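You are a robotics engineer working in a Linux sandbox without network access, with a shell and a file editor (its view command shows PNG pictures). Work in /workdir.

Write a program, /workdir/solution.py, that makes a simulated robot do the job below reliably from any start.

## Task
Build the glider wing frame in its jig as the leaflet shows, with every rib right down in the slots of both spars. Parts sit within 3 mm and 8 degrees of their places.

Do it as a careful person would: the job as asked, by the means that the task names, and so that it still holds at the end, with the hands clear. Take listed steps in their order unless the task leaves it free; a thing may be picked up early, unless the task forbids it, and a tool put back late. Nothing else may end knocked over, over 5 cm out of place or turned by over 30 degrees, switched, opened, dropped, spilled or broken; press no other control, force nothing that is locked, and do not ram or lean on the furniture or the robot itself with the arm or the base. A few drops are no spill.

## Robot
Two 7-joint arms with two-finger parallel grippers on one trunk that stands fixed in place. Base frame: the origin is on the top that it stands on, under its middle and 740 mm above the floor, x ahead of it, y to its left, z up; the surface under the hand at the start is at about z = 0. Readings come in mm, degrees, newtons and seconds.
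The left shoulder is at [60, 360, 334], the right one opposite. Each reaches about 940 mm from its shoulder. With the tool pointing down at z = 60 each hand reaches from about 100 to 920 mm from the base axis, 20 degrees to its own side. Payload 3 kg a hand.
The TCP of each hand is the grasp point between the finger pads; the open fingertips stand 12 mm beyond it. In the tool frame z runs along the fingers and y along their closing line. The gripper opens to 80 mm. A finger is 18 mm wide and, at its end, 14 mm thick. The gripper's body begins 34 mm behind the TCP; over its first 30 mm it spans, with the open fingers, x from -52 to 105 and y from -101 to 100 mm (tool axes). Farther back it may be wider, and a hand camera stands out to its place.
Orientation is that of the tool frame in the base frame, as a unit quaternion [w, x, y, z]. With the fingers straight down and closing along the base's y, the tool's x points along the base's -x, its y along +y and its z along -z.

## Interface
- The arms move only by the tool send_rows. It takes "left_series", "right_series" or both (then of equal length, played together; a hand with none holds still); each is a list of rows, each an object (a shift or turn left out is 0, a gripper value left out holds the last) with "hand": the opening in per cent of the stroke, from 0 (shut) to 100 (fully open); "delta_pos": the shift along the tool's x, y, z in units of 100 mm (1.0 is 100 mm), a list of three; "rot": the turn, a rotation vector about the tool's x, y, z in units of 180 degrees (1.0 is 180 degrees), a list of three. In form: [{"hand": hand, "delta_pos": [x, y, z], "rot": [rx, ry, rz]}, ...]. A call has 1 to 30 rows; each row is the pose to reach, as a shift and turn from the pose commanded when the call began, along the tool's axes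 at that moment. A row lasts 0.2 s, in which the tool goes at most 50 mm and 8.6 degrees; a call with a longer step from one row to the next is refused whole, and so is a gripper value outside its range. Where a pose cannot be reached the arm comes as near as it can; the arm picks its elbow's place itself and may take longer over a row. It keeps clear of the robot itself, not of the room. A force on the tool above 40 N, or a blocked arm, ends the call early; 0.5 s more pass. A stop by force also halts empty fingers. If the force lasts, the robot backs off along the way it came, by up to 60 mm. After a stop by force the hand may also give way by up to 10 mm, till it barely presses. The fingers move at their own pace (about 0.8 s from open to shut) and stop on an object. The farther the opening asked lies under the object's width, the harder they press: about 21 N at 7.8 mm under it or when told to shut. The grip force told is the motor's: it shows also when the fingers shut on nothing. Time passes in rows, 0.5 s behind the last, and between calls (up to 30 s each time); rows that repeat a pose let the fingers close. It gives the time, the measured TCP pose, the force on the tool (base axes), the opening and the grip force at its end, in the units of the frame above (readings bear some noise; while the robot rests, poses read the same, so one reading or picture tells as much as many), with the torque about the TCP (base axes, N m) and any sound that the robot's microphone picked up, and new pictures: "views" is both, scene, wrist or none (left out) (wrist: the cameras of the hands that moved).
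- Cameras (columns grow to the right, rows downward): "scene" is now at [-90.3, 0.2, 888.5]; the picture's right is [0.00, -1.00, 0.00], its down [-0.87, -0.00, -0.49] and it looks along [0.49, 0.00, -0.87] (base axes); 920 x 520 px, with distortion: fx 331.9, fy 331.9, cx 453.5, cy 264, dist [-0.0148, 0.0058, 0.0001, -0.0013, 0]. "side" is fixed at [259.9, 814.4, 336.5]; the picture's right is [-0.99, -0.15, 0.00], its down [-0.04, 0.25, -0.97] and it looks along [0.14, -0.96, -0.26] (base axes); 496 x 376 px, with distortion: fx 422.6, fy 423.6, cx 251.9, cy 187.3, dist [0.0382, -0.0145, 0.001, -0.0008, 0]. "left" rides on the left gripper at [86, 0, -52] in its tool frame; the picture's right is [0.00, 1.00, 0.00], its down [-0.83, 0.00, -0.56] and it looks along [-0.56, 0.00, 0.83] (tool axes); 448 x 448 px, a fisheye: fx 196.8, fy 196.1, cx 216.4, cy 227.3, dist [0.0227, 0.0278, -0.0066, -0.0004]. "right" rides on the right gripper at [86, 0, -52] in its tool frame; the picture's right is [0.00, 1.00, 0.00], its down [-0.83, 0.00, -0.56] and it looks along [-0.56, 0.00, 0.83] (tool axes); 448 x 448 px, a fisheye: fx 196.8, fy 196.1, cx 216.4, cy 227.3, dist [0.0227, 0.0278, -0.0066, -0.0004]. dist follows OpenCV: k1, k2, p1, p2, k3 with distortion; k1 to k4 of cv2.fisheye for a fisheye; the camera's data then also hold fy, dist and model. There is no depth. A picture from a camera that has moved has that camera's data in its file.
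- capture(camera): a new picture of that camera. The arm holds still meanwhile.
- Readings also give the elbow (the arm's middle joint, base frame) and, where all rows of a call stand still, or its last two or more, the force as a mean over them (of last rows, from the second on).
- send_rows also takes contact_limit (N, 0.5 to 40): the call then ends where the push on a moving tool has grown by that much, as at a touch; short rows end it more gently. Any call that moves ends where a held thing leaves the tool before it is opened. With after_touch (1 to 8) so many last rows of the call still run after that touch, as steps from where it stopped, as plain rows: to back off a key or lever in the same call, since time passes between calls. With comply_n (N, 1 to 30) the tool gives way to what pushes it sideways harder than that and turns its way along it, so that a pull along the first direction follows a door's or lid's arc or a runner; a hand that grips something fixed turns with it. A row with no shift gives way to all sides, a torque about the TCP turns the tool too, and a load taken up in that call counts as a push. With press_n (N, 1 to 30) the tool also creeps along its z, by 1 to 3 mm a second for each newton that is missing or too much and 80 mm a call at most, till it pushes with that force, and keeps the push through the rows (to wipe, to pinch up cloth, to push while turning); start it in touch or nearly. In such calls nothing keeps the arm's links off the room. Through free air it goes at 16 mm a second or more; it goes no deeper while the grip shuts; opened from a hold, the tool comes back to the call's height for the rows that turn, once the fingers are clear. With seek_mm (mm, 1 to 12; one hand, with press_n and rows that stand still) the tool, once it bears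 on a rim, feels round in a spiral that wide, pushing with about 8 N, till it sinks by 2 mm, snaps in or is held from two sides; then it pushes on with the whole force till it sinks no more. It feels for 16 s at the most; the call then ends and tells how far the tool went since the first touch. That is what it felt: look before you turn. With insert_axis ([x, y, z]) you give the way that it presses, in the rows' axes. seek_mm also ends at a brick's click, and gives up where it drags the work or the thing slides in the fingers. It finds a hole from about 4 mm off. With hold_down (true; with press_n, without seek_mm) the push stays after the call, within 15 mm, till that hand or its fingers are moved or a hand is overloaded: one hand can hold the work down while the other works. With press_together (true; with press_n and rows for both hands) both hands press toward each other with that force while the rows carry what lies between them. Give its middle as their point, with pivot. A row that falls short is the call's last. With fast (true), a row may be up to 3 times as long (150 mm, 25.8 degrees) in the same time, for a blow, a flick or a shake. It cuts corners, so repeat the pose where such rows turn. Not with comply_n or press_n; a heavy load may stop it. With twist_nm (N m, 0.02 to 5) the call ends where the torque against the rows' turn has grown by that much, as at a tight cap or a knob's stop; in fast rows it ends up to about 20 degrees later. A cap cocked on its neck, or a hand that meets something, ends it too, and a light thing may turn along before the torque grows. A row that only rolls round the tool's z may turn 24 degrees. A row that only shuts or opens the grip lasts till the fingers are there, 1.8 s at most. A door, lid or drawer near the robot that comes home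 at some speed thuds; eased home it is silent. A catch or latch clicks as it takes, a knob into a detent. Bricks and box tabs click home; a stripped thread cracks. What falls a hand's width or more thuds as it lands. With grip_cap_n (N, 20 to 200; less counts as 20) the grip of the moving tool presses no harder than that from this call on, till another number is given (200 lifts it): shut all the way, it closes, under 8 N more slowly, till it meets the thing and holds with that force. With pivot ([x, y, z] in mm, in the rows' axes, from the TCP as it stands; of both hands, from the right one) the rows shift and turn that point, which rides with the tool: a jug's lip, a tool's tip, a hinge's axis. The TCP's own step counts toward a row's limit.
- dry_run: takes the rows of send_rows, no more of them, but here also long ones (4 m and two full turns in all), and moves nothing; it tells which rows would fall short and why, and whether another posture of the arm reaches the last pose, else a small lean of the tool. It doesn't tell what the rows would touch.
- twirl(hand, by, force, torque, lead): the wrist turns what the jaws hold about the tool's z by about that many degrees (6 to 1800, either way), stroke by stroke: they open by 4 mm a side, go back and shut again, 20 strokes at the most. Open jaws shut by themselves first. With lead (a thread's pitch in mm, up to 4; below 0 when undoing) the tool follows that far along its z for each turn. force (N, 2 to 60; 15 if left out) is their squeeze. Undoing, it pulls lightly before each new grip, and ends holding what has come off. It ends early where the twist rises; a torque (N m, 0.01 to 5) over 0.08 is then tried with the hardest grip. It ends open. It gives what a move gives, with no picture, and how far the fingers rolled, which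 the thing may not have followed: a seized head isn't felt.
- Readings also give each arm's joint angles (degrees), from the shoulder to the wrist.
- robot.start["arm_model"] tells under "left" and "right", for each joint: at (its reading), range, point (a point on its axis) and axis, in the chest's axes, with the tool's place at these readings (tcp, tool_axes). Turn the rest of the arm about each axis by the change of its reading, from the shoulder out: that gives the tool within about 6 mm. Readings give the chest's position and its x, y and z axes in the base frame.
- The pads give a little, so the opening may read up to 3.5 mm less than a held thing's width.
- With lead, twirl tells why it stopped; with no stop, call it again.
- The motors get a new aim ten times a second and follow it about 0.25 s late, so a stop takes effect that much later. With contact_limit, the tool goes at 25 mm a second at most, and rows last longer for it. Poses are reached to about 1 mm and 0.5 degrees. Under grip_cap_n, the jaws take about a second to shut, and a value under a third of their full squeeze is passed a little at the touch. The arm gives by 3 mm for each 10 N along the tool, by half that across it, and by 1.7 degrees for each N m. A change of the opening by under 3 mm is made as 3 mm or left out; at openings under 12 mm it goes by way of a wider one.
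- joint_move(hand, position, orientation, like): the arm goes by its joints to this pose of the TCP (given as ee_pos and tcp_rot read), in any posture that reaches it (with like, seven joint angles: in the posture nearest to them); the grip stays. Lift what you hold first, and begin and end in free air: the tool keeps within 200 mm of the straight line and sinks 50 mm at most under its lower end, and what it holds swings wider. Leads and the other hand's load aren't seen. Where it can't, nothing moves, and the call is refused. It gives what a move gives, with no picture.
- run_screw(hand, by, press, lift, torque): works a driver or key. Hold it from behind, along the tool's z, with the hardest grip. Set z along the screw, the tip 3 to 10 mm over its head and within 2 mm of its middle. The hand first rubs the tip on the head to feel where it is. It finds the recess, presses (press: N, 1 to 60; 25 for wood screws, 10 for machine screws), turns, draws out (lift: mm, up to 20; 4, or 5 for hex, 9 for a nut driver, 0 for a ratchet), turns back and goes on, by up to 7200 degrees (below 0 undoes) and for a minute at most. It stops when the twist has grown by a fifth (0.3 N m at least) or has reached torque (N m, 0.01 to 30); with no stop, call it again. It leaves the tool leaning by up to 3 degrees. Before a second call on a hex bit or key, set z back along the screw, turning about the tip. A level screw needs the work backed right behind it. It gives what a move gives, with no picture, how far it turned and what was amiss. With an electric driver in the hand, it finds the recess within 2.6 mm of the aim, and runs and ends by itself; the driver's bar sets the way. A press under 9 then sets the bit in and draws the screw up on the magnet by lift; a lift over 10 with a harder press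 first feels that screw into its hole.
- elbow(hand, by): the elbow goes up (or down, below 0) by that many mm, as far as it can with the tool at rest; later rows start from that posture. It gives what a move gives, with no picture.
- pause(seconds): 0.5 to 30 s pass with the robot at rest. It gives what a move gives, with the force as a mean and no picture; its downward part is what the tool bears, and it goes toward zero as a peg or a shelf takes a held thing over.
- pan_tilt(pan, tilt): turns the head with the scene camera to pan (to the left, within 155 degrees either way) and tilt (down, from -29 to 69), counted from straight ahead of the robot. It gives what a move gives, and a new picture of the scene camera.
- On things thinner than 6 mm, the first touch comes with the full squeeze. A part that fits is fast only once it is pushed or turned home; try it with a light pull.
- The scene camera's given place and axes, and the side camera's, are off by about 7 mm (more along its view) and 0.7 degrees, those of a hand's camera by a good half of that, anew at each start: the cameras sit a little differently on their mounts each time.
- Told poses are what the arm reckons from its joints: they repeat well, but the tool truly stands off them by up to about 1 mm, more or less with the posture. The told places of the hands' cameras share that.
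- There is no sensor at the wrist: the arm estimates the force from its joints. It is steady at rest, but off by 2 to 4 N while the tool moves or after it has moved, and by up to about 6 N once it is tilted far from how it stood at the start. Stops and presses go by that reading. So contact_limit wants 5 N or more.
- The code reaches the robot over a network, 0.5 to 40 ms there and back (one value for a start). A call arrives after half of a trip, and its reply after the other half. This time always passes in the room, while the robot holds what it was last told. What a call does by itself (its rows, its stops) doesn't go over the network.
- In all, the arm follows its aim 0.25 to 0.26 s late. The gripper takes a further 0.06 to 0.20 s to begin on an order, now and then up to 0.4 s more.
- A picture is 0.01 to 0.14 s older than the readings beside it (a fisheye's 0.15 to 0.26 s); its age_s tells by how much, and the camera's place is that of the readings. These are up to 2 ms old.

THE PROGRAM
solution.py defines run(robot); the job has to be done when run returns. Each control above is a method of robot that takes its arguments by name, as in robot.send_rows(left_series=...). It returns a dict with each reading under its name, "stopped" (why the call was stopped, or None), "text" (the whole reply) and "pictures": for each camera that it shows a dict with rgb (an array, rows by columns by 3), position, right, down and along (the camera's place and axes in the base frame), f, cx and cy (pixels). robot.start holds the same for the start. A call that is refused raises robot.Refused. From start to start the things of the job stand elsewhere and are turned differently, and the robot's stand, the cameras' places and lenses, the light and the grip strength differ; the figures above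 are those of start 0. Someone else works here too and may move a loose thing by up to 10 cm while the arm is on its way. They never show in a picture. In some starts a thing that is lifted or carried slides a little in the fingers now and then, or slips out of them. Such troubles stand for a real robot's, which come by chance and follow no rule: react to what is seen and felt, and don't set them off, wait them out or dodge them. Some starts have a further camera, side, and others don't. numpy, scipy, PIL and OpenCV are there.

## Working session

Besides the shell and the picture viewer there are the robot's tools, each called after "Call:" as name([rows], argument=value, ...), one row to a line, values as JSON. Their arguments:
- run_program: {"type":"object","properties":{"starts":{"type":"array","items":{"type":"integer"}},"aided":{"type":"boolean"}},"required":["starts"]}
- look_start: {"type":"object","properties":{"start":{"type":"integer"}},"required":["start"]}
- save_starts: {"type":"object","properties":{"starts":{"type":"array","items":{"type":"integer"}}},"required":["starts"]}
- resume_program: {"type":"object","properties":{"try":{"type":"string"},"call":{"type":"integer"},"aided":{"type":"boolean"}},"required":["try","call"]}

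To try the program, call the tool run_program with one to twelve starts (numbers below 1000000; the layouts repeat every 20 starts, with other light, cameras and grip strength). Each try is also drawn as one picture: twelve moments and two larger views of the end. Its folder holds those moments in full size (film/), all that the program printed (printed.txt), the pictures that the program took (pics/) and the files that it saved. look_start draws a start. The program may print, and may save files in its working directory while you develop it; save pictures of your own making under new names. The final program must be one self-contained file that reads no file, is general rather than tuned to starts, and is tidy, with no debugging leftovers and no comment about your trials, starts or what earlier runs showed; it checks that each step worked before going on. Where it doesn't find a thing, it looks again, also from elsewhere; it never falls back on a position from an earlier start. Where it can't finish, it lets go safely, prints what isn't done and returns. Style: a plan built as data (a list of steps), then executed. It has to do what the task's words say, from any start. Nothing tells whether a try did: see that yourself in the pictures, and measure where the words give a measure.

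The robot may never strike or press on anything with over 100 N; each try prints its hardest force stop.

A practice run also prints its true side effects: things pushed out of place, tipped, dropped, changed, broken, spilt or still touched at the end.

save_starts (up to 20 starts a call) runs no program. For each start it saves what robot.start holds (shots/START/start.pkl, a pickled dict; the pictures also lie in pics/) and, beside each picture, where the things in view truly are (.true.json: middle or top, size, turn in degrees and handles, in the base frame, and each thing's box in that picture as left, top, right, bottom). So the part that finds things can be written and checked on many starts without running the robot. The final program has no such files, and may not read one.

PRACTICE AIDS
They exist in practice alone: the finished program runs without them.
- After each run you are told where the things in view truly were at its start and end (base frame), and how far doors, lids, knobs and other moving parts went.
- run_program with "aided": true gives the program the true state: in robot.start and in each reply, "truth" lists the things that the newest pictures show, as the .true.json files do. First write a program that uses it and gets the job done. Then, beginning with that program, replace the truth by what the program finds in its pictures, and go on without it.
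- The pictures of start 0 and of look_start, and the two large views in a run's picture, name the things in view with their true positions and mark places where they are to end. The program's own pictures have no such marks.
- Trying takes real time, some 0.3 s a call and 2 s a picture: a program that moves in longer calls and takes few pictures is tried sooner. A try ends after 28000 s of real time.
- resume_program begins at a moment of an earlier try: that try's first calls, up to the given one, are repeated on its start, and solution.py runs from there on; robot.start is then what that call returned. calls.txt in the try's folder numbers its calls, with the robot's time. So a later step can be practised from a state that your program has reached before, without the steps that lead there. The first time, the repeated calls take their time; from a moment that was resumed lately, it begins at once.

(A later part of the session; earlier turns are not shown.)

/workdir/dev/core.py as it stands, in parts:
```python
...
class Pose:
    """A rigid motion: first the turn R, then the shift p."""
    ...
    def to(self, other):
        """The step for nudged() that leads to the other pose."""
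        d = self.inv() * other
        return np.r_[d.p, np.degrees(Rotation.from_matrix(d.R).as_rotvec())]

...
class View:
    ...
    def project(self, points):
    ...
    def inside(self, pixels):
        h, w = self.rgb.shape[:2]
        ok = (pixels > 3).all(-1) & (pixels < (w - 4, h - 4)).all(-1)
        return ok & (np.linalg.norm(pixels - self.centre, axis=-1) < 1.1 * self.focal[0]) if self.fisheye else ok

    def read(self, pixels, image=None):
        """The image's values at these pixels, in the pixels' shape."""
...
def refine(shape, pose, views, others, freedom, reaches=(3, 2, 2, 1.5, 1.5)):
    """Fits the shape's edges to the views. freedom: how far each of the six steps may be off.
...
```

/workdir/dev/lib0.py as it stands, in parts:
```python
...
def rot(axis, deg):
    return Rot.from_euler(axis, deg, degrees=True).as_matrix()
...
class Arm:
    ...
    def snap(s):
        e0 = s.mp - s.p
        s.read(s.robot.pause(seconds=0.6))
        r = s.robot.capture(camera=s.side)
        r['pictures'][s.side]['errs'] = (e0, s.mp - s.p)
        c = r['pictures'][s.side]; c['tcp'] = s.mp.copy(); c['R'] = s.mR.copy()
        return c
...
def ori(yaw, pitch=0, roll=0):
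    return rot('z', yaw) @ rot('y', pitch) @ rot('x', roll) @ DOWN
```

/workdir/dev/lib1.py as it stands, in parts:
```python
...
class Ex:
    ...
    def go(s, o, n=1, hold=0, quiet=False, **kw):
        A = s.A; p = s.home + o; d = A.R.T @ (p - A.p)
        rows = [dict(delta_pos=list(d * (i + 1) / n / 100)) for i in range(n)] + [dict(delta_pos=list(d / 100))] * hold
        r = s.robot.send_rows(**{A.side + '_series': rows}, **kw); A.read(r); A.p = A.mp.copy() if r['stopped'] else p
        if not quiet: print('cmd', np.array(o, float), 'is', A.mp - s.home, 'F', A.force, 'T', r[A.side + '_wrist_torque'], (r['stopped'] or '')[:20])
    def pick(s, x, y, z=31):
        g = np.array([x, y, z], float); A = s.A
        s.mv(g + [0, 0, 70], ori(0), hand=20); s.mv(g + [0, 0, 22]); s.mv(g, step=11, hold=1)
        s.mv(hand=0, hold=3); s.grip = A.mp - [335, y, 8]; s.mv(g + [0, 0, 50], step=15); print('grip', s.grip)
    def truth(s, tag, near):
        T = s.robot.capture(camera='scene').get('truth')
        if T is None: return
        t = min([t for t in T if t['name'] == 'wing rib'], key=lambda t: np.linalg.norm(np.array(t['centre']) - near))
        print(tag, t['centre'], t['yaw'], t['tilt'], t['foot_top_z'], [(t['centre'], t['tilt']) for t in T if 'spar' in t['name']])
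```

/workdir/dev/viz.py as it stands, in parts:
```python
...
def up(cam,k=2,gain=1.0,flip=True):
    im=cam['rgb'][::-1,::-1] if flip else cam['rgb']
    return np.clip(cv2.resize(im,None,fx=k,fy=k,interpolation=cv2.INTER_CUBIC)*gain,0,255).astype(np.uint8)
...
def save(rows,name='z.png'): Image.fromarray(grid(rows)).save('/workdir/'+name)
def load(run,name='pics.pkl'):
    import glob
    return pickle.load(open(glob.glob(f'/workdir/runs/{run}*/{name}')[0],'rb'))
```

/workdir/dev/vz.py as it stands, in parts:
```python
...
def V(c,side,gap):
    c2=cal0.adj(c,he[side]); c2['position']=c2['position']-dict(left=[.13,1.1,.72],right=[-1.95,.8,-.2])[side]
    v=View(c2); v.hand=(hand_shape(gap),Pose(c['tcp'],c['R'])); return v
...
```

Call:
resume_program(try="runs/007_start0", call=52, aided=true)

```text
start 0: the program ran to its end; ended at 241 s after 164 calls; force stops 0; side effects: none; picture: runs/023_start0/film.png
truly, at the start (base frame, mm): main spar middle [521.0, -55.0, 20.0], turned -90.0 degrees; rear spar middle [485.0, -55.0, 17.0], turned -90.0 degrees; wing rib middle [367.0, 290.0, 22.0], turned -90.0 degrees; wing rib middle [375.0, 245.0, 24.0], turned -90.0 degrees; wing rib middle [371.0, 200.0, 23.0], turned -90.0 degrees; wing rib middle [371.0, -310.0, 23.0], turned -90.0 degrees; wing rib middle [367.0, -355.0, 22.0], turned -90.0 degrees; wing rib middle [375.0, -400.0, 24.0], turned -90.0 degrees; carbon tube middle [449.0, -55.0, 14.0], turned -90.0 degrees; servo saddle middle [614.0, -390.0, 20.0], turned -166.0 degrees; leaflet middle [649.0, -71.0, 133.0], turned -90.0 degrees; balsa carton middle [500.0, 420.0, 30.0], turned 0.0 degrees; film carton middle [500.0, -530.0, 30.0], turned 180.0 degrees
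truly, at the end (base frame, mm): main spar middle [256.0, -55.0, 19.0], turned -90.0 degrees; rear spar middle [317.0, -55.0, 16.0], turned -90.0 degrees; wing rib middle [287.0, -205.0, 27.0], turned -90.0 degrees; wing rib middle [295.0, -85.0, 27.0], turned -90.0 degrees; wing rib middle [292.0, -145.0, 32.0], turned -89.0 degrees; wing rib middle [291.0, 35.0, 24.0], turned -90.0 degrees; wing rib middle [287.0, 95.0, 23.0], turned -90.0 degrees; wing rib middle [295.0, -25.0, 25.0], turned -90.0 degrees; carbon tube middle [449.0, -55.0, 14.0], turned -90.0 degrees; servo saddle middle [614.0, -390.0, 20.0], turned -166.0 degrees; film carton middle [500.0, -530.0, 30.0], turned 180.0 degrees; balsa carton middle [500.0, 420.0, 30.0], turned 0.0 degrees; leaflet middle [649.0, -71.0, 133.0], turned -90.0 degrees; clip-in motor middle [525.0, 666.0, 35.0], turned -90.0 degrees
0, 19.0], 5), ([317.0, -55.0, 16.0], 0)]
{'stopped': None, 'text': "right hand would fall short: row 2 (row 2: the arm would meet the robot's body; short by 19.0 mm and 0.0 degrees; no clear posture reaches the last pose from here; it does with the tool turned by [-10.0, 11.0, 2.0] degrees about the base axes)", 'right hand would fall short': "row 2 (row 2: the arm would meet the robot's body; short by 19.0 mm and 0.0 degrees; no clear posture reaches the last pose from here; it does with the tool turned by [-10.0, 11.0, 2.0] degrees about the base axes)", 'truth': [{'name': 'main spar', 'centre': [256.0, -55.0, 19.0], 'size': [340.0, 5.0, 20.0], 'yaw': -90.0, 'tilt': 5, 'foot_top_z': [9.0, 29.0]}, {'name': 'rear spar', 'centre': [317.0, -55.0, 16.0], 'size': [340.0, 5.0, 14.0], 'yaw': -90.0, 'tilt': 0, 'foot_top_z': [9.0, 23.0]}, {'name': 'wing rib', 'centre': [287.0, -205.0, 27.0], 'size':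 [6.0, 160.0, 27.0], 'yaw': -90.0, 'tilt': 2, 'foot_top_z': [11.0, 43.0]}, {'name': 'wing rib', 'centre': [295.0, -85.0, 27.0], 'size': [6.0, 200.0, 31.0], 'yaw': -90.0, 'tilt': 1, 'foot_top_z': [10.0, 45.0]}, {'name': 'wing rib', 'centre': [292.0, -145.0, 32.0], 'size': [6.0, 180.0, 29.0], 'yaw': -89.0, 'tilt': 2, 'foot_top_z': [14.0, 49.0]}, {'name': 'wing rib', 'centre': [291.0, 35.0, 24.0], 'size': [6.0, 180.0, 29.0], 'yaw': -90.0, 'tilt': 0, 'foot_top_z': [9.0, 39.0]}, {'name': 'wing rib', 'centre': [287.0, 95.0, 23.0], 'size': [6.0, 160.0, 27.0], 'yaw': -90.0, 'tilt': 1, 'foot_top_z': [9.0, 37.0]}, {'name': 'wing rib', 'centre': [295.0, -25.0, 25.0], 'size': [6.0, 200.0, 31.0], 'yaw': -90.0, 'tilt': 0, 'foot_top_z': [9.0, 41.0]}, {'name': 'carbon tube', 'centre': [449.0, -55.0, 14.0], 'size': [340.0, 8.0, 8.0], 'yaw': -90.0, 'tilt': 0, 'foot_top_z': [10.0, 18.0]}, {'name': 'servo saddle', 'centre': [614.0, -390.0, 20.0], 'size': [52.0, 40.0, 40.0], 'yaw': -166.0, 'tilt': 0, 'foot_top_z': [0.0, 40.0]}, {'name': 'film carton', 'centre': [500.0, -530.0, 30.0], 'size': [400.0, 110.0, 60.0], 'yaw': 180.0, 'tilt': 0, 'foot_top_z': [0.0, 60.0]}, {'name': 'balsa carton', 'centre': [500.0, 420.0, 30.0], 'size': [400.0, 110.0, 60.0], 'yaw': 0.0, 'tilt': 0, 'foot_top_z': [0.0, 60.0]}, {'name': 'leaflet', 'centre': [649.0, -71.0, 133.0], 'size': [420.0, 193.0, 265.0], 'yaw': -90.0, 'tilt': 0, 'foot_top_z': [0.0, 265.0]}, {'name': 'clip-in motor', 'centre': [525.0, 666.0, 35.0], 'size': [28.0, 27.0, 17.0], 'yaw': -90.0, 'tilt': 0, 'foot_top_z': [27.0, 44.0]}], 'pictures': {}}
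```

```bash
cd /workdir; cat $(ls -d runs/* | tail -1)/printed.txt | cut -c1-400; cd dev; python3 - <<'E'
from vz import *
p=load('023')
rows=[]
for i in range(6):
    c=p[f's{i}']; v=V(c,'right',80); u,w=v.project(np.array([614,-390,20.])).astype(int)
    im=np.pad(c['rgb'],((80,80),(80,80),(0,0)))[w+80-70:w+80+70,u+80-70:u+80+70][::-1,::-1]
    rows.append(np.clip(cv2.resize(im,None,fx=4,fy=4,interpolation=cv2.INTER_CUBIC)*1.5,0,255).astype(np.uint8))
save([rows[:3],rows[3:]])
E
```

```text
   q [17.6, 12.0, 4.1, 162.9, 9.7, 14.8, 11.8] [-0.1 -0.3  0. ]
(0, 0) [0.2 0.1] 18.2/2 16.6/6 14.9/9 12.6/10 9.4/10 8.7/15 7.8/21 1.7/13 -1.8/14 [48.0, 27.7, 14.0, 133.4, 4.7, 24.6, 56.3]
   free [295.0, -85.0, 26.0] -90.0 1 [9.0, 43.0] [([255.0, -55.0, 19.0], 0), ([317.0, -55.0, 16.0], 0)]
   q [-2.2, 10.6, -4.8, 166.2, -0.8, 13.0, -6.3] [-0.2 -0.9  1.2]
(0, 0) [ 0.  -0.4] 17.7/2 15.9/5 13.4/4 11.2/7 8.1/7 4.8/6 1.8/5 0.0/8 -0.6/19 [35.3, 19.4, 19.2, 151.2, 6.0, 16.1, 47.8]
   free [295.0, -25.0, 25.0] -90.0 0 [9.0, 40.0] [([255.0, -55.0, 19.0], 0), ([317.0, -55.0, 16.0], 0)]
   q [22.1, 13.3, 6.3, 160.1, 11.0, 15.9, 17.5] [ 0.2  1.8 -0.3]
(-0.4, 0) [-0.4  0.4] 17.8/1 16.7/4 14.6/8 12.7/9 9.9/10 8.5/15 8.3/21 6.9/24 6.5/29 [51.9, 32.1, 13.3, 123.0, 3.7, 30.0, 60.2]
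   free [291.0, -146.0, 31.0] -90.0 3 [11.0, 50.0] [([255.0, -56.0, 19.0], 1), ([317.0, -56.0, 16.0], 0)]
   q [7.2, 10.8, 2.9, 165.8, 5.7, 13.3, 4.2] [0.5 0.1 1.3]
(-0.4, 0) [-0.4  0.2] 18.0/2 15.3/4 13.8/7 12.8/11 8.6/10 6.2/11 2.1/8 0.6/12 0.1/19 [39.9, 23.9, 18.5, 142.2, 2.5, 20.2, 54.7]
   free [291.0, 35.0, 24.0] -90.0 0 [9.0, 38.0] [([255.0, -55.0, 19.0], 2), ([317.0, -55.0, 16.0], 0)]
   q [15.5, 10.9, -0.7, 165.2, 10.0, 13.9, 4.9] [-2.4  0.9  0.2]
(-0.7, -0.7) [-1.1 -1. ] 19.2/4 18.7/9 14.9/8 13.8/12 7.8/5 4.8/6 4.3/12 3.5/19 3.2/24 [57.0, 38.7, 11.2, 110.4, 3.5, 35.8, 63.0]
   free [287.0, -206.0, 27.0] -90.0 2 [10.0, 44.0] [([256.0, -56.0, 19.0], 5), ([317.0, -56.0, 16.0], 0)]
   q [3.1, 10.4, -1.5, 166.7, 3.0, 12.7, -1.5] [-0.2  0.6  2.1]
(-0.7, 0) [-1.1  0.3] 19.2/3 16.4/6 15.1/9 12.9/12 8.6/5 5.6/8 3.9/11 3.6/18 3.0/13 [44.3, 28.5, 17.8, 132.3, 0.6, 25.1, 59.8]
   free [287.0, 95.0, 23.0] -90.0 1 [9.0, 37.0] [([256.0, -55.0, 19.0], 5), ([317.0, -55.0, 16.0], 0)]
{'stopped': None, 'text': "right hand would fall short: row 2 (row 2: the arm would meet the robot's body; short by 19.0 mm and 0.0 degrees; no clear posture reaches the last pose from here; it does with the tool turned by [-10.0, 11.0, 2.0] degrees about the base axes)", 'right hand would fall short': "row 2 (row 2: the arm would meet the robot's body; short by 19.0 mm and 0.0 degrees; no clear p
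```

View /workdir/z.png

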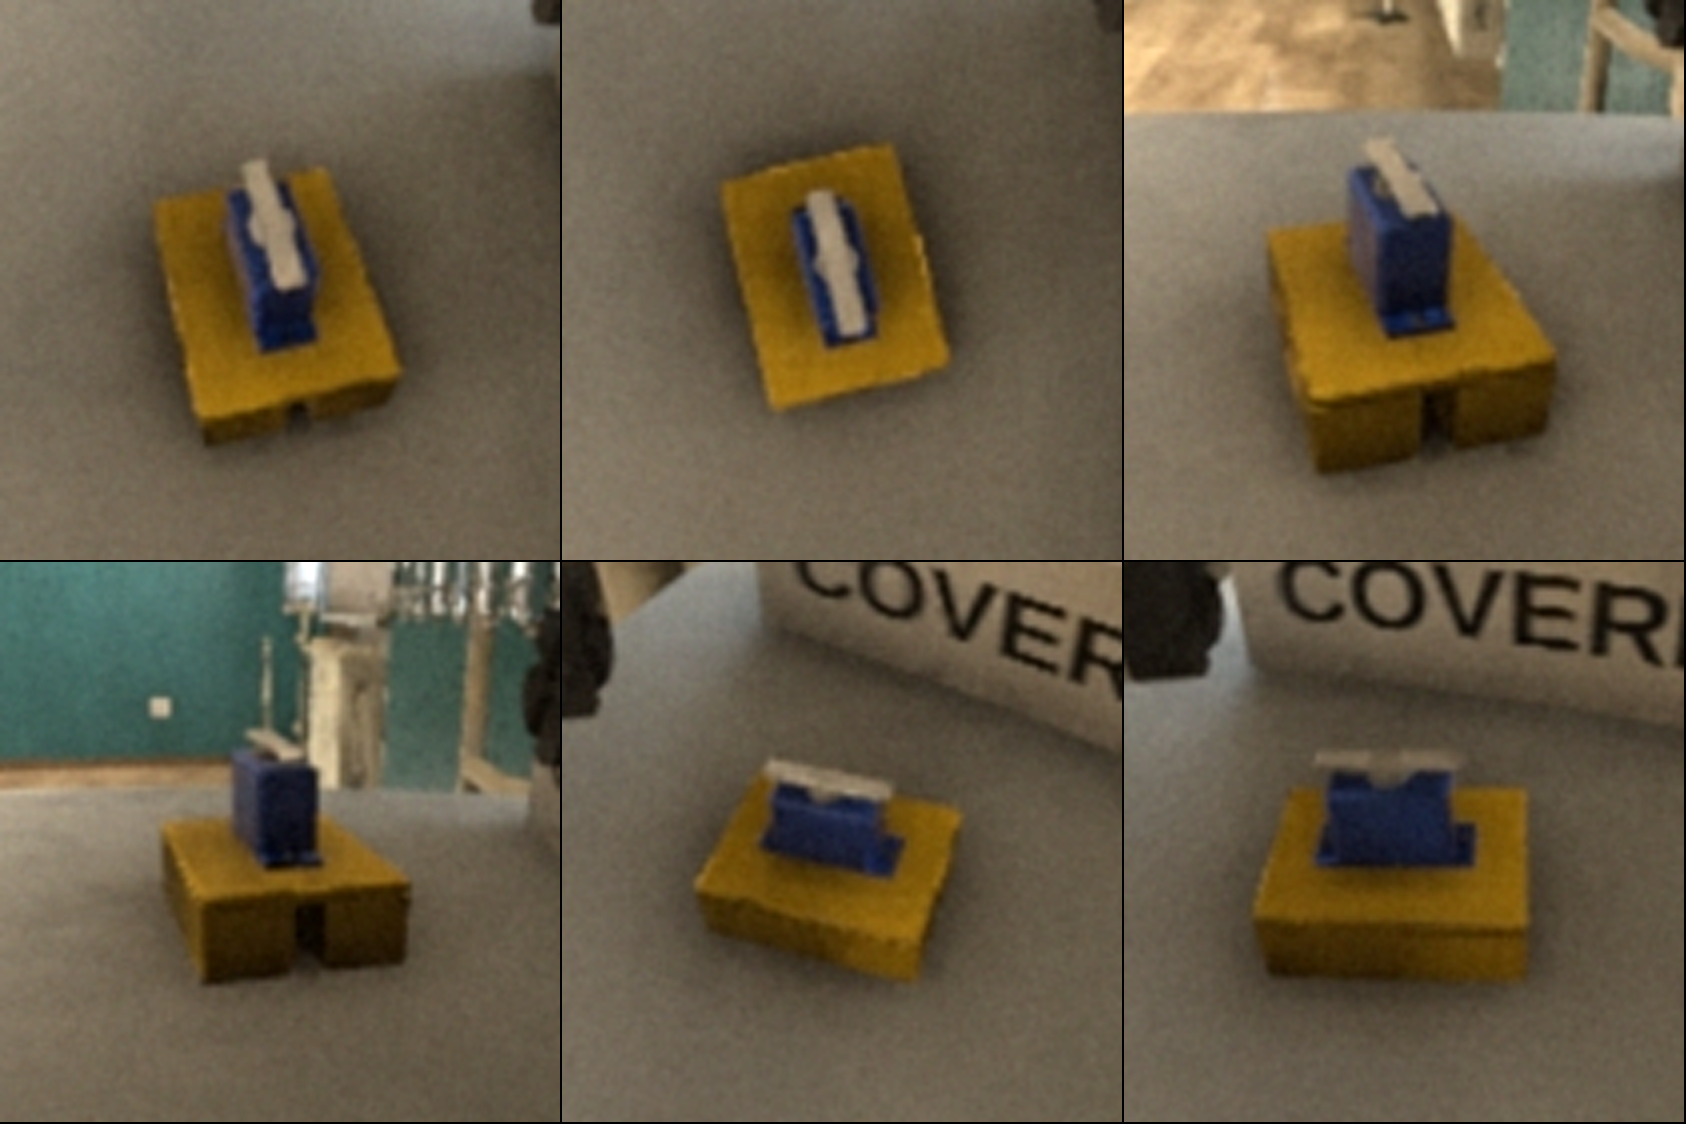

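```bash
cd /workdir; cat > dev/e24.py <<'E'

def six(robot, table, gx=0, gz=38, pitch=14, pre=3.5, Y0=-55, hm=5.5):
    EL, ER = Ex(robot, 'left', (0, 0, 0)), Ex(robot, 'right', (0, 0, 0)); R = ori(0, pitch)
    for (E, y, Yt, H, Hr), (dx, dy) in zip(((EL, 300, -30, 31, 23.2), (ER, -345, 30, 31, 23.2), (EL, 255, -90, 29, 20.3), (ER, -255, 90, 29, 20.3), (EL, 345, -150, 27, 17.3), (ER, -300, 150, 27, 17.3)), table):
        A = E.A
        def mv(*a, **k):
            r = E.mv(*a, **k)
            if r['stopped'] or 'leant' in r['text'] or 'short' in r['text']: print(r["stopped"], [l for l in r["text"].split("\n") if ":" not in l[:22]])
        g = np.array([335 + gx, Y0 + y, gz], float)
        mv(g + [20, 0, 70], R, hand=20); mv(g + [0, 0, 22]); mv(g, step=11, hold=1)
        mv(hand=0, hold=3); grip = A.mp - [335, Y0 + y, 8]; grip[1] = 0; mv(g + [10, 0, 50], step=15)
        E.home = np.array([255, Y0 + Yt, 9]) + rot('y', -pre) @ grip
        mv([g[0], Y0 + Yt / 2, g[2] + 50], step=30); mv(E.home + [0, 0, 50], ori(0, pitch - pre), step=30)
        E.go([dx, dy, 24], 3, quiet=True)
        out = []; e = A.mp - E.home; h = 18; fix = np.zeros(2)
        for _ in range(12):
            fix += 0.5 * ((np.array([dx, dy]) - (A.mp - E.home)[:2])); fix = fix.clip(-1, 1)
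            E.go([dx + fix[0], dy + fix[1], h], 2, quiet=True); z = A.mp[2] - E.home[2]; out.append('%.1f/%.0f' % (z, A.force[2]))
            if A.force[2] > 24 or z < hm + .7: break
            h -= min(3, max(1.2, z - hm))
        print((dx, dy), e[:2], ' '.join(out), A.last[A.side + '_joint angles'][3])
        mv(A.mp + [0, 0, .5]); mv(hand=14, hold=2); mv(A.p + [0, 0, 25], ori(0, 10)); E.truth('   free', A.mp)
        mv(hand=0, hold=2)
        for x, top, start, goal in ((64, Hr, 16, 2.5), (-3, H + 1.2, 10, -4), (64, Hr, 6, -4)):
            E.home = np.array([255 + x, Y0 + Yt, 9 + top + 11.8])
            mv([E.home[0], E.home[1], A.p[2]]); h = start; out = []
            E.go([0, 0, h], 2, quiet=True)
            for _ in range(12):
                h -= 3; E.go([0, 0, h], 2, quiet=True); z = A.mp[2] - E.home[2]; out.append('%.1f/%.0f' % (z, A.force[2]))
                if A.force[2] > 22 or z < goal + 1: break
            print('   press', x, ' '.join(out))
            mv([E.home[0], E.home[1], 9 + H + 12 + 14])
        E.truth('   end', A.mp)
        mv([375, Y0 + Yt / 2, 110]); mv([400, Y0 + np.sign(y) * 300, 120]); mv([520, Y0 + np.sign(y) * 340, 260])
    return EL, ER
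E
cat dev/lib0.py dev/core.py dev/lib1.py dev/e24.py > solution.py; cat >> solution.py <<'E'
def run(robot): six(robot, [(0, 0), (0, 0), (.7, .7), (-.7, .7), (-.7, -.7), (.7, -.7)])
E
```

```text
(no output)
```

Call:
resume_program(try="runs/007_start0", call=52, aided=true)

```text
start 0: the program ran to its end; ended at 357 s after 298 calls; force stops 4, the hardest at 56 N; side effects: none; picture: runs/024_start0/film.png
truly, at the start (base frame, mm): main spar middle [521.0, -55.0, 20.0], turned -90.0 degrees; rear spar middle [485.0, -55.0, 17.0], turned -90.0 degrees; wing rib middle [367.0, 290.0, 22.0], turned -90.0 degrees; wing rib middle [375.0, 245.0, 24.0], turned -90.0 degrees; wing rib middle [371.0, 200.0, 23.0], turned -90.0 degrees; wing rib middle [371.0, -310.0, 23.0], turned -90.0 degrees; wing rib middle [367.0, -355.0, 22.0], turned -90.0 degrees; wing rib middle [375.0, -400.0, 24.0], turned -90.0 degrees; carbon tube middle [449.0, -55.0, 14.0], turned -90.0 degrees; servo saddle middle [614.0, -390.0, 20.0], turned -166.0 degrees; leaflet middle [649.0, -71.0, 133.0], turned -90.0 degrees; balsa carton middle [500.0, 420.0, 30.0], turned 0.0 degrees; film carton middle [500.0, -530.0, 30.0], turned 180.0 degrees
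truly, at the end (base frame, mm): main spar middle [255.0, -55.0, 19.0], turned -90.0 degrees; rear spar middle [317.0, -55.0, 16.0], turned -90.0 degrees; wing rib middle [288.0, -206.0, 30.0], turned -89.0 degrees; wing rib middle [295.0, -85.0, 25.0], turned -90.0 degrees; wing rib middle [291.0, -145.0, 25.0], turned -90.0 degrees; wing rib middle [291.0, 35.0, 24.0], turned -90.0 degrees; wing rib middle [287.0, 95.0, 23.0], turned -90.0 degrees; wing rib middle [295.0, -25.0, 25.0], turned -90.0 degrees; carbon tube middle [449.0, -55.0, 14.0], turned -90.0 degrees; servo saddle middle [614.0, -390.0, 20.0], turned -166.0 degrees; film carton middle [500.0, -530.0, 30.0], turned 180.0 degrees; balsa carton middle [500.0, 420.0, 30.0], turned 0.0 degrees; leaflet middle [649.0, -71.0, 133.0], turned -90.0 degrees; clip-in motor middle [525.0, 666.0, 35.0], turned -90.0 degrees
6.0, -85.0, 29.0] -90.0 2 [11.0, 47.0] [([256.0, -55.0, 19.0], 6), ([317.0, -55.0, 16.0], 0)]
   press 64 13.0/1 10.2/1 6.5/1 4.8/4 4.3/8 2.3/11
   press -3 7.4/0 4.1/0 1.1/0 0.8/5 0.4/12 0.1/19 -0.1/27
   press 64 2.8/1 0.6/1 0.6/1 0.5/1 0.3/23
   end [294.0, -85.0, 25.0] -90.0 1 [9.0, 40.0] [([255.0, -56.0, 19.0], 0), ([317.0, -55.0, 16.0], 0)]
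(0, 0) [ 0.11 -0.4 ] 18.5/1 16.0/4 13.8/6 11.5/6 8.7/8 4.2/6 153.3
   free [295.0, -26.0, 29.0] -90.0 0 [13.0, 45.0] [([255.0, -56.0, 19.0], 4), ([317.0, -55.0, 16.0], 0)]
   press 64 13.5/0 10.1/1 7.4/2 4.7/4 2.0/5
   press -3 6.9/2 3.4/2 2.2/4 0.5/10 0.4/19 0.4/28
   press 64 3.5/2 0.9/6 0.4/1 0.6/18 0.5/27
   end [295.0, -25.0, 25.0] -90.0 0 [9.0, 40.0] [([255.0, -55.0, 19.0], 0), ([317.0, -55.0, 16.0], 0)]
(0.7, 0.7) [1.03 1.1 ] 18.1/1 16.6/5 14.9/7 13.9/10 11.3/10 9.1/13 3.4/7 124.9
   free [291.0, -145.0, 29.0] -90.0 3 [10.0, 48.0] [([255.0, -55.0, 19.0], 1), ([317.0, -55.0, 16.0], 0)]
   press 64 13.0/1 10.3/1 6.9/1 4.3/3 2.0/5
   press -3 7.4/-0 4.5/-0 2.8/5 0.5/7 0.0/12 0.4/20 0.4/27
   press 64 3.0/0 0.6/1 0.5/7 0.4/15 0.4/21 0.3/29
   end [291.0, -145.0, 24.0] -90.0 0 [9.0, 38.0] [([255.0, -55.0, 19.0], 2), ([317.0, -55.0, 16.0], 0)]
(-0.7, 0.7) [-0.19  0.9 ] 18.5/2 17.3/6 14.8/8 12.5/10 9.7/10 5.4/8 144.2
   free [290.0, 35.0, 31.0] -90.0 3 [11.0, 51.0] [([255.0, -55.0, 19.0], 4), ([317.0, -55.0, 16.0], 0)]
   press 64 13.3/0 10.5/0 7.6/2 5.6/5 4.4/9 1.8/12
   press -3 6.8/1 4.3/0 1.4/0 0.9/8 0.7/17 0.6/26
   press 64 3.4/2 1.4/6 0.9/14 1.0/21 0.9/29
   end [291.0, 36.0, 24.0] -90.0 3 [9.0, 39.0] [([255.0, -55.0, 19.0], 4), ([317.0, -55.0, 16.0], 0)]
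(-0.7, -0.7) [-0.93  0.1 ] 19.4/4 19.2/8 19.0/14 18.9/20 12.5/13 10.8/16 8.8/20 8.7/26 112.9
   free [287.0, -207.0, 33.0] -90.0 1 [18.0, 48.0] [([255.0, -56.0, 19.0], 0), ([317.0, -56.0, 16.0], 0)]
   press 64 12.9/1 9.3/1 7.9/4 7.7/8 7.6/15 7.4/22
   press -3 9.6/6 9.5/13 9.4/19 9.5/26
   press 64 6.1/6 5.8/13 5.7/18 5.6/25
   end [287.0, -206.0, 30.0] -89.0 5 [9.0, 50.0] [([255.0, -55.0, 19.0], 1), ([317.0, -56.0, 16.0], 1)]
(0.7, -0.7) [ 0.41 -1.  ] 18.6/3 17.3/7 15.5/9 13.3/11 10.7/12 10.1/18 9.1/23 3.7/20 133.9
   free [287.0, 94.0, 28.0] -90.0 3 [10.0, 46.0] [([255.0, -56.0, 19.0], 1), ([317.0, -56.0, 16.0], 0)]
   press 64 13.2/1 9.6/2 7.1/3 4.8/4 3.2/7
   press -3 6.9/0 4.2/1 2.6/7 2.4/12 0.7/16 0.7/25
   press 64 3.6/1 1.5/5 1.6/10 1.5/18 1.4/26
   end [287.0, 95.0, 23.0] -90.0 0 [9.0, 36.0] [([255.0, -55.0, 19.0], 3), ([317.0, -55.0, 16.0], 0)]
```

```bash
cd /workdir; cat $(ls -d runs/* | tail -1)/printed.txt | cut -c1-200
```

```text
(0, 0) [0.14 0.3 ] 17.6/3 16.1/7 14.6/8 12.3/11 9.6/11 9.2/18 8.9/24 3.1/3 135.7
   free [296.0, -85.0, 29.0] -90.0 2 [11.0, 47.0] [([256.0, -55.0, 19.0], 6), ([317.0, -55.0, 16.0], 0)]
   press 64 13.0/1 10.2/1 6.5/1 4.8/4 4.3/8 2.3/11
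   press -3 7.4/0 4.1/0 1.1/0 0.8/5 0.4/12 0.1/19 -0.1/27
   press 64 2.8/1 0.6/1 0.6/1 0.5/1 0.3/23
   end [294.0, -85.0, 25.0] -90.0 1 [9.0, 40.0] [([255.0, -56.0, 19.0], 0), ([317.0, -55.0, 16.0], 0)]
(0, 0) [ 0.11 -0.4 ] 18.5/1 16.0/4 13.8/6 11.5/6 8.7/8 4.2/6 153.3
   free [295.0, -26.0, 29.0] -90.0 0 [13.0, 45.0] [([255.0, -56.0, 19.0], 4), ([317.0, -55.0, 16.0], 0)]
   press 64 13.5/0 10.1/1 7.4/2 4.7/4 2.0/5
   press -3 6.9/2 3.4/2 2.2/4 0.5/10 0.4/19 0.4/28
   press 64 3.5/2 0.9/6 0.4/1 0.6/18 0.5/27
   end [295.0, -25.0, 25.0] -90.0 0 [9.0, 40.0] [([255.0, -55.0, 19.0], 0), ([317.0, -55.0, 16.0], 0)]
(0.7, 0.7) [1.03 1.1 ] 18.1/1 16.6/5 14.9/7 13.9/10 11.3/10 9.1/13 3.4/7 124.9
   free [291.0, -145.0, 29.0] -90.0 3 [10.0, 48.0] [([255.0, -55.0, 19.0], 1), ([317.0, -55.0, 16.0], 0)]
   press 64 13.0/1 10.3/1 6.9/1 4.3/3 2.0/5
   press -3 7.4/-0 4.5/-0 2.8/5 0.5/7 0.0/12 0.4/20 0.4/27
   press 64 3.0/0 0.6/1 0.5/7 0.4/15 0.4/21 0.3/29
   end [291.0, -145.0, 24.0] -90.0 0 [9.0, 38.0] [([255.0, -55.0, 19.0], 2), ([317.0, -55.0, 16.0], 0)]
(-0.7, 0.7) [-0.19  0.9 ] 18.5/2 17.3/6 14.8/8 12.5/10 9.7/10 5.4/8 144.2
   free [290.0, 35.0, 31.0] -90.0 3 [11.0, 51.0] [([255.0, -55.0, 19.0], 4), ([317.0, -55.0, 16.0], 0)]
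   press 64 13.3/0 10.5/0 7.6/2 5.6/5 4.4/9 1.8/12
   press -3 6.8/1 4.3/0 1.4/0 0.9/8 0.7/17 0.6/26
   press 64 3.4/2 1.4/6 0.9/14 1.0/21 0.9/29
   end [291.0, 36.0, 24.0] -90.0 3 [9.0, 39.0] [([255.0, -55.0, 19.0], 4), ([317.0, -55.0, 16.0], 0)]
(-0.7, -0.7) [-0.93  0.1 ] 19.4/4 19.2/8 19.0/14 18.9/20 12.5/13 10.8/16 8.8/20 8.7/26 112.9
   free [287.0, -207.0, 33.0] -90.0 1 [18.0, 48.0] [([255.0, -56.0, 19.0], 0), ([317.0, -56.0, 16.0], 0)]
   press 64 12.9/1 9.3/1 7.9/4 7.7/8 7.6/15 7.4/22
   press -3 9.6/6 9.5/13 9.4/19 9.5/26
   press 64 6.1/6 5.8/13 5.7/18 5.6/25
   end [287.0, -206.0, 30.0] -89.0 5 [9.0, 50.0] [([255.0, -55.0, 19.0], 1), ([317.0, -56.0, 16.0], 1)]
(0.7, -0.7) [ 0.41 -1.  ] 18.6/3 17.3/7 15.5/9 13.3/11 10.7/12 10.1/18 9.1/23 3.7/20 133.9
   free [287.0, 94.0, 28.0] -90.0 3 [10.0, 46.0] [([255.0, -56.0, 19.0], 1), ([317.0, -56.0, 16.0], 0)]
   press 64 13.2/1 9.6/2 7.1/3 4.8/4 3.2/7
   press -3 6.9/0 4.2/1 2.6/7 2.4/12 0.7/16 0.7/25
   press 64 3.6/1 1.5/5 1.6/10 1.5/18 1.4/26
   end [287.0, 95.0, 23.0] -90.0 0 [9.0, 36.0] [([255.0, -55.0, 19.0], 3), ([317.0, -55.0, 16.0], 0)]
```

```bash
cd /workdir
cat dev/lib0.py dev/core.py dev/lib1.py > solution.py; cat >> solution.py <<'E'
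def run(robot):
    E = Ex(robot, 'left', (0, 0, 0)); A = E.A; pics = {}
    for k, y, c, at in (('o', 245, 200, (385, -150)), ('w', 200, 180, (385, 40)), ('b', 290, 160, (225, -55))):
        E.pick(335 + .2 * c, y, 33)
        E.mv([at[0], at[1], 110]); E.mv(R=ori(-90)); R = rot('y', -25) @ ori(-90)
        E.mv([at[0] - 6, at[1], 36], R); E.mv(hand=50, hold=3); E.mv(A.p + [-20, 0, 70]); E.truth(k, [at[0], at[1], 12])
        E.mv([380, 100, 130], ori(0))
    for k, c, at in (('o', 200, (375, -150)), ('w', 180, (375, 40)), ('b', 160, (215, -55))):
        for i, dy in enumerate((-.35 * c, -.12 * c, .1 * c, .35 * c)):
            R = ori(0, 0); E.mv(np.array([at[0] - 5, at[1] + dy, 105]) - R @ [86, 0, -52], R, hand=80); pics[f'{k}{i}'] = A.snap()
        for i, dy in enumerate((-.2 * c, .2 * c)):
            R = ori(0, 20); E.mv(np.array([at[0] - 15, at[1] + dy, 125]) - R @ [86, 0, -52], R, hand=80); pics[f'{k}{i+4}'] = A.snap()
    pickle.dump(pics, open('pics.pkl', 'wb'))
E
```

```text
(no output)
```

Call:
resume_program(try="runs/007_start0", call=52, aided=true)

```text
start 0: the program ran to its end; ended at 149 s after 90 calls; force stops 0; side effects: none; picture: runs/025_start0/film.png
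truly, at the start (base frame, mm): main spar middle [521.0, -55.0, 20.0], turned -90.0 degrees; rear spar middle [485.0, -55.0, 17.0], turned -90.0 degrees; wing rib middle [367.0, 290.0, 22.0], turned -90.0 degrees; wing rib middle [375.0, 245.0, 24.0], turned -90.0 degrees; wing rib middle [371.0, 200.0, 23.0], turned -90.0 degrees; wing rib middle [371.0, -310.0, 23.0], turned -90.0 degrees; wing rib middle [367.0, -355.0, 22.0], turned -90.0 degrees; wing rib middle [375.0, -400.0, 24.0], turned -90.0 degrees; carbon tube middle [449.0, -55.0, 14.0], turned -90.0 degrees; servo saddle middle [614.0, -390.0, 20.0], turned -166.0 degrees; leaflet middle [649.0, -71.0, 133.0], turned -90.0 degrees; balsa carton middle [500.0, 420.0, 30.0], turned 0.0 degrees; film carton middle [500.0, -530.0, 30.0], turned 180.0 degrees
truly, at the end (base frame, mm): main spar middle [255.0, -55.0, 19.0], turned -90.0 degrees; rear spar middle [317.0, -55.0, 16.0], turned -90.0 degrees; wing rib middle [218.0, -55.0, 12.0], turned -148.0 degrees; wing rib middle [372.0, -150.0, 12.0], turned -161.0 degrees; wing rib middle [375.0, 40.0, 12.0], turned -153.0 degrees; wing rib middle [371.0, -310.0, 23.0], turned -90.0 degrees; wing rib middle [367.0, -355.0, 22.0], turned -90.0 degrees; wing rib middle [375.0, -400.0, 24.0], turned -90.0 degrees; carbon tube middle [449.0, -55.0, 14.0], turned -90.0 degrees; servo saddle middle [614.0, -390.0, 20.0], turned -166.0 degrees; film carton middle [500.0, -530.0, 30.0], turned 180.0 degrees; leaflet middle [649.0, -71.0, 133.0], turned -90.0 degrees
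grip [39.8  0.2 25.5]
o [372.0, -150.0, 12.0] -161.0 90 [9.0, 15.0] [([255.0, -55.0, 19.0], 0), ([317.0, -55.0, 16.0], 0)]
grip [36.   0.2 25.4]
w [375.0, 40.0, 12.0] -153.0 90 [9.0, 15.0] [([255.0, -55.0, 19.0], 0), ([317.0, -55.0, 16.0], 0)]
grip [31.8  0.5 25. ]
b [218.0, -55.0, 12.0] -148.0 90 [9.0, 15.0] [([255.0, -55.0, 19.0], 0), ([317.0, -55.0, 16.0], 0)]
```

```bash
cd /workdir/dev; python3 - <<'E'
from vz import *
p=load('025')
save([[up(p[f'{k}{i}'],1.1,1.2) for i in (0,1,2,4)] for k in 'owb'])
E
```

```text
(no output)
```

View /workdir/z.png

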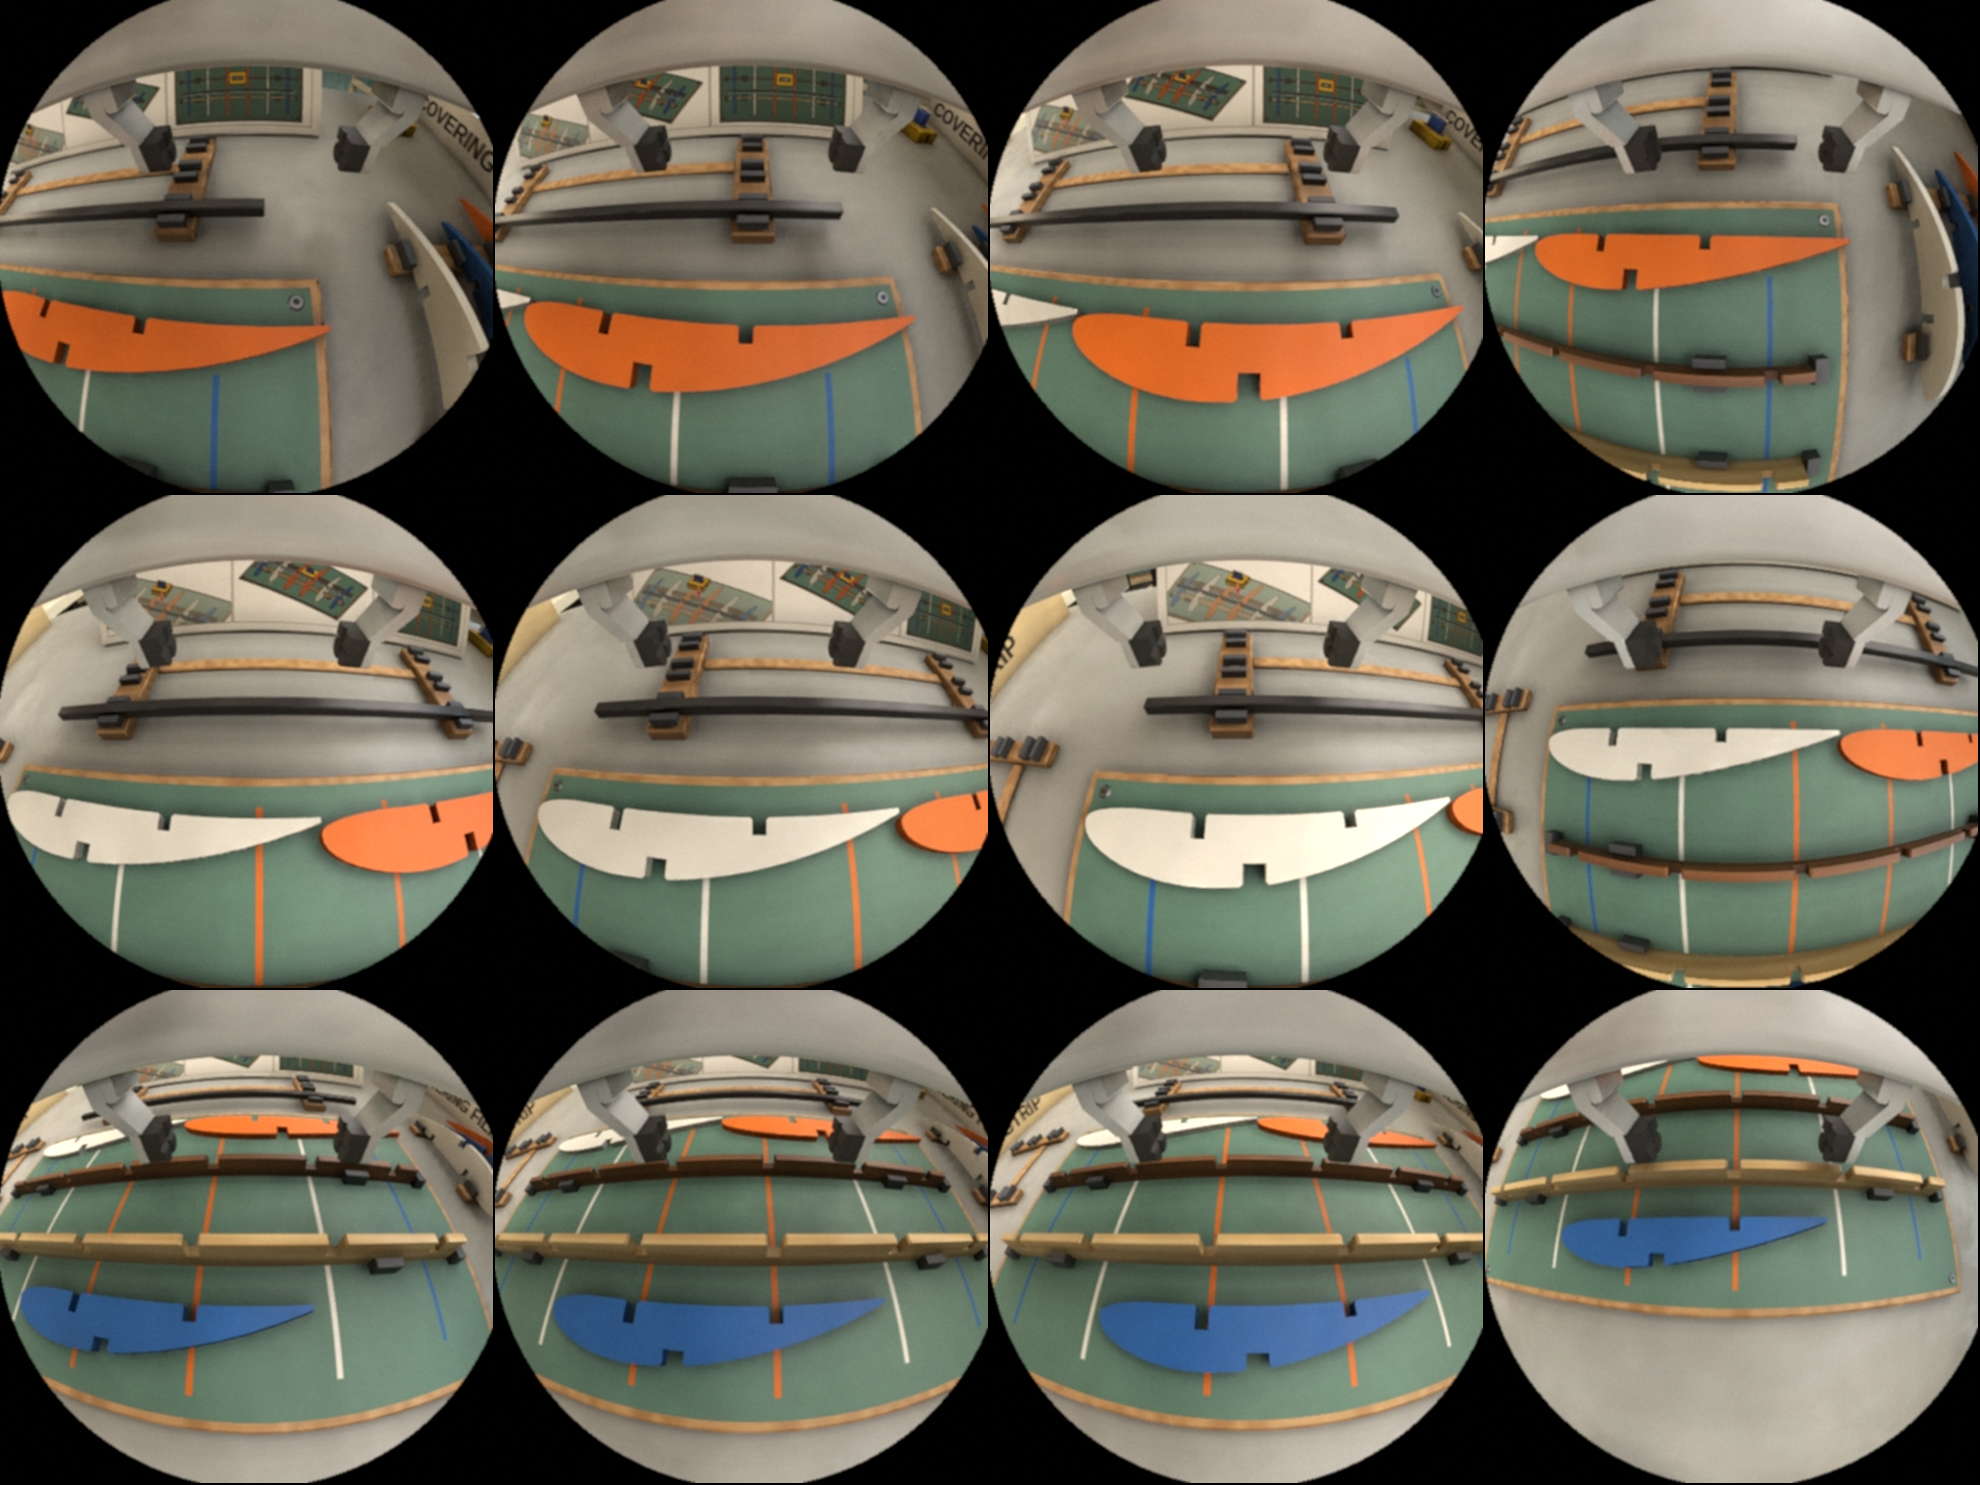

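```bash
cd /workdir/dev; cat > prof.py <<'E'
from vz import *
p=load('025')
DIM={'o':(200,31),'w':(180,29),'b':(160,27)}
CEN={'o':(372,-150),'w':(375,40),'b':(218,-55)}
def flat(k):
    c,h=DIM[k]; R=np.c_[[0,-1,0],[0,0,1],[-1,0,0]].astype(float)
    assert np.linalg.det(R)>0
    return Pose(np.array([*CEN[k],12])-R@[.2*c,0,h/2],R)
if __name__=='__main__':
  rows=[]; keep={}
  for k in 'owb':
    c,h=DIM[k]; vs=[V(p[f'{k}{i}'],'left',80) for i in range(6)]
    po=flat(k)
    po,sh=refine(RIB[k],po,vs,[],[3,0,3,0,3,0],(6,4,3,2,2,1.5)); print(k,po.p,sh)
    ims=[];ws=[]
    s=8; xs=np.arange(-.3*c-5,.7*c+5,1/s); zs=np.arange(h+4,-4,-1/s)
    P=np.stack(np.broadcast_arrays(xs[None],3.,zs[:,None]),-1)
    keep[k]=[]
    for v in vs:
        pv,sh=refine(RIB[k],po,[v],[],[1,0,1,0,1,0],(2,1.5,1.5)); print('   ',po.to(pv),round(sh,2)); keep[k].append((v,pv))
        W=pv(P); px=v.project(W); ims.append(v.read(px,v.rgb)); d=np.linalg.norm(W-v.pose.p,axis=-1); ws.append(v.inside(px)*(100/d)**8+1e-9)
    im=sum(i*w[...,None] for i,w in zip(ims,ws))/sum(ws)[...,None]
    im=np.clip(im,0,255).astype(np.uint8); im2=im.copy()
    o=RIB[k].prisms[0].outline
    cv2.polylines(im2,[np.round(np.c_[(o[:,0]-xs[0])*s,(zs[0]-o[:,1])*s]*16).astype(np.int32)],True,(255,0,255),1,cv2.LINE_AA,4)
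    rows+=[[im],[im2]] if k=='o' else [[im2]]
  save(rows)
E
python3 prof.py
```

```text
o [ 389.27 -110.05   12.  ] 0.8675373134328358
    [ 0.03 -0.    0.06 -0.    0.04 -0.  ] 0.96
    [-0.12  0.    0.15 -0.    0.02  0.  ] 0.82
    [ 0.04  0.   -0.05 -0.    0.02  0.  ] 0.84
    [-0.07  0.   -0.16 -0.   -0.02  0.  ] 0.95
    [-0.14  0.   -0.08 -0.    0.01  0.  ] 0.92
    [ 0.09  0.    0.01 -0.   -0.    0.  ] 0.84
w [390.16  76.16  12.  ] 0.7918326693227091
    [-0.16  0.   -0.21 -0.   -0.08  0.  ] 0.95
    [-0.17  0.    0.18 -0.   -0.01 -0.  ] 0.77
    [ 0.04  0.   -0.05 -0.   -0.    0.  ] 0.78
    [ 0.13  0.    0.03 -0.   -0.03  0.  ] 0.93
    [-0.07  0.   -0.44 -0.   -0.05 -0.  ] 0.9
    [ 0.09  0.    0.08 -0.   -0.05  0.  ] 0.88
b [232.09 -22.53  12.  ] 0.8063492063492064
    [ 0.01  0.   -0.14  0.    0.13 -0.  ] 0.78
    [-0.11  0.    0.02 -0.    0.05  0.  ] 0.85
    [-0.18  0.    0.3  -0.    0.1   0.  ] 0.86
    [ 0.14  0.    0.14 -0.    0.06  0.  ] 0.95
    [ 0.01  0.   -0.13 -0.   -0.15  0.  ] 0.68
    [-0.04  0.   -0.08  0.   -0.04  0.  ] 0.92
```

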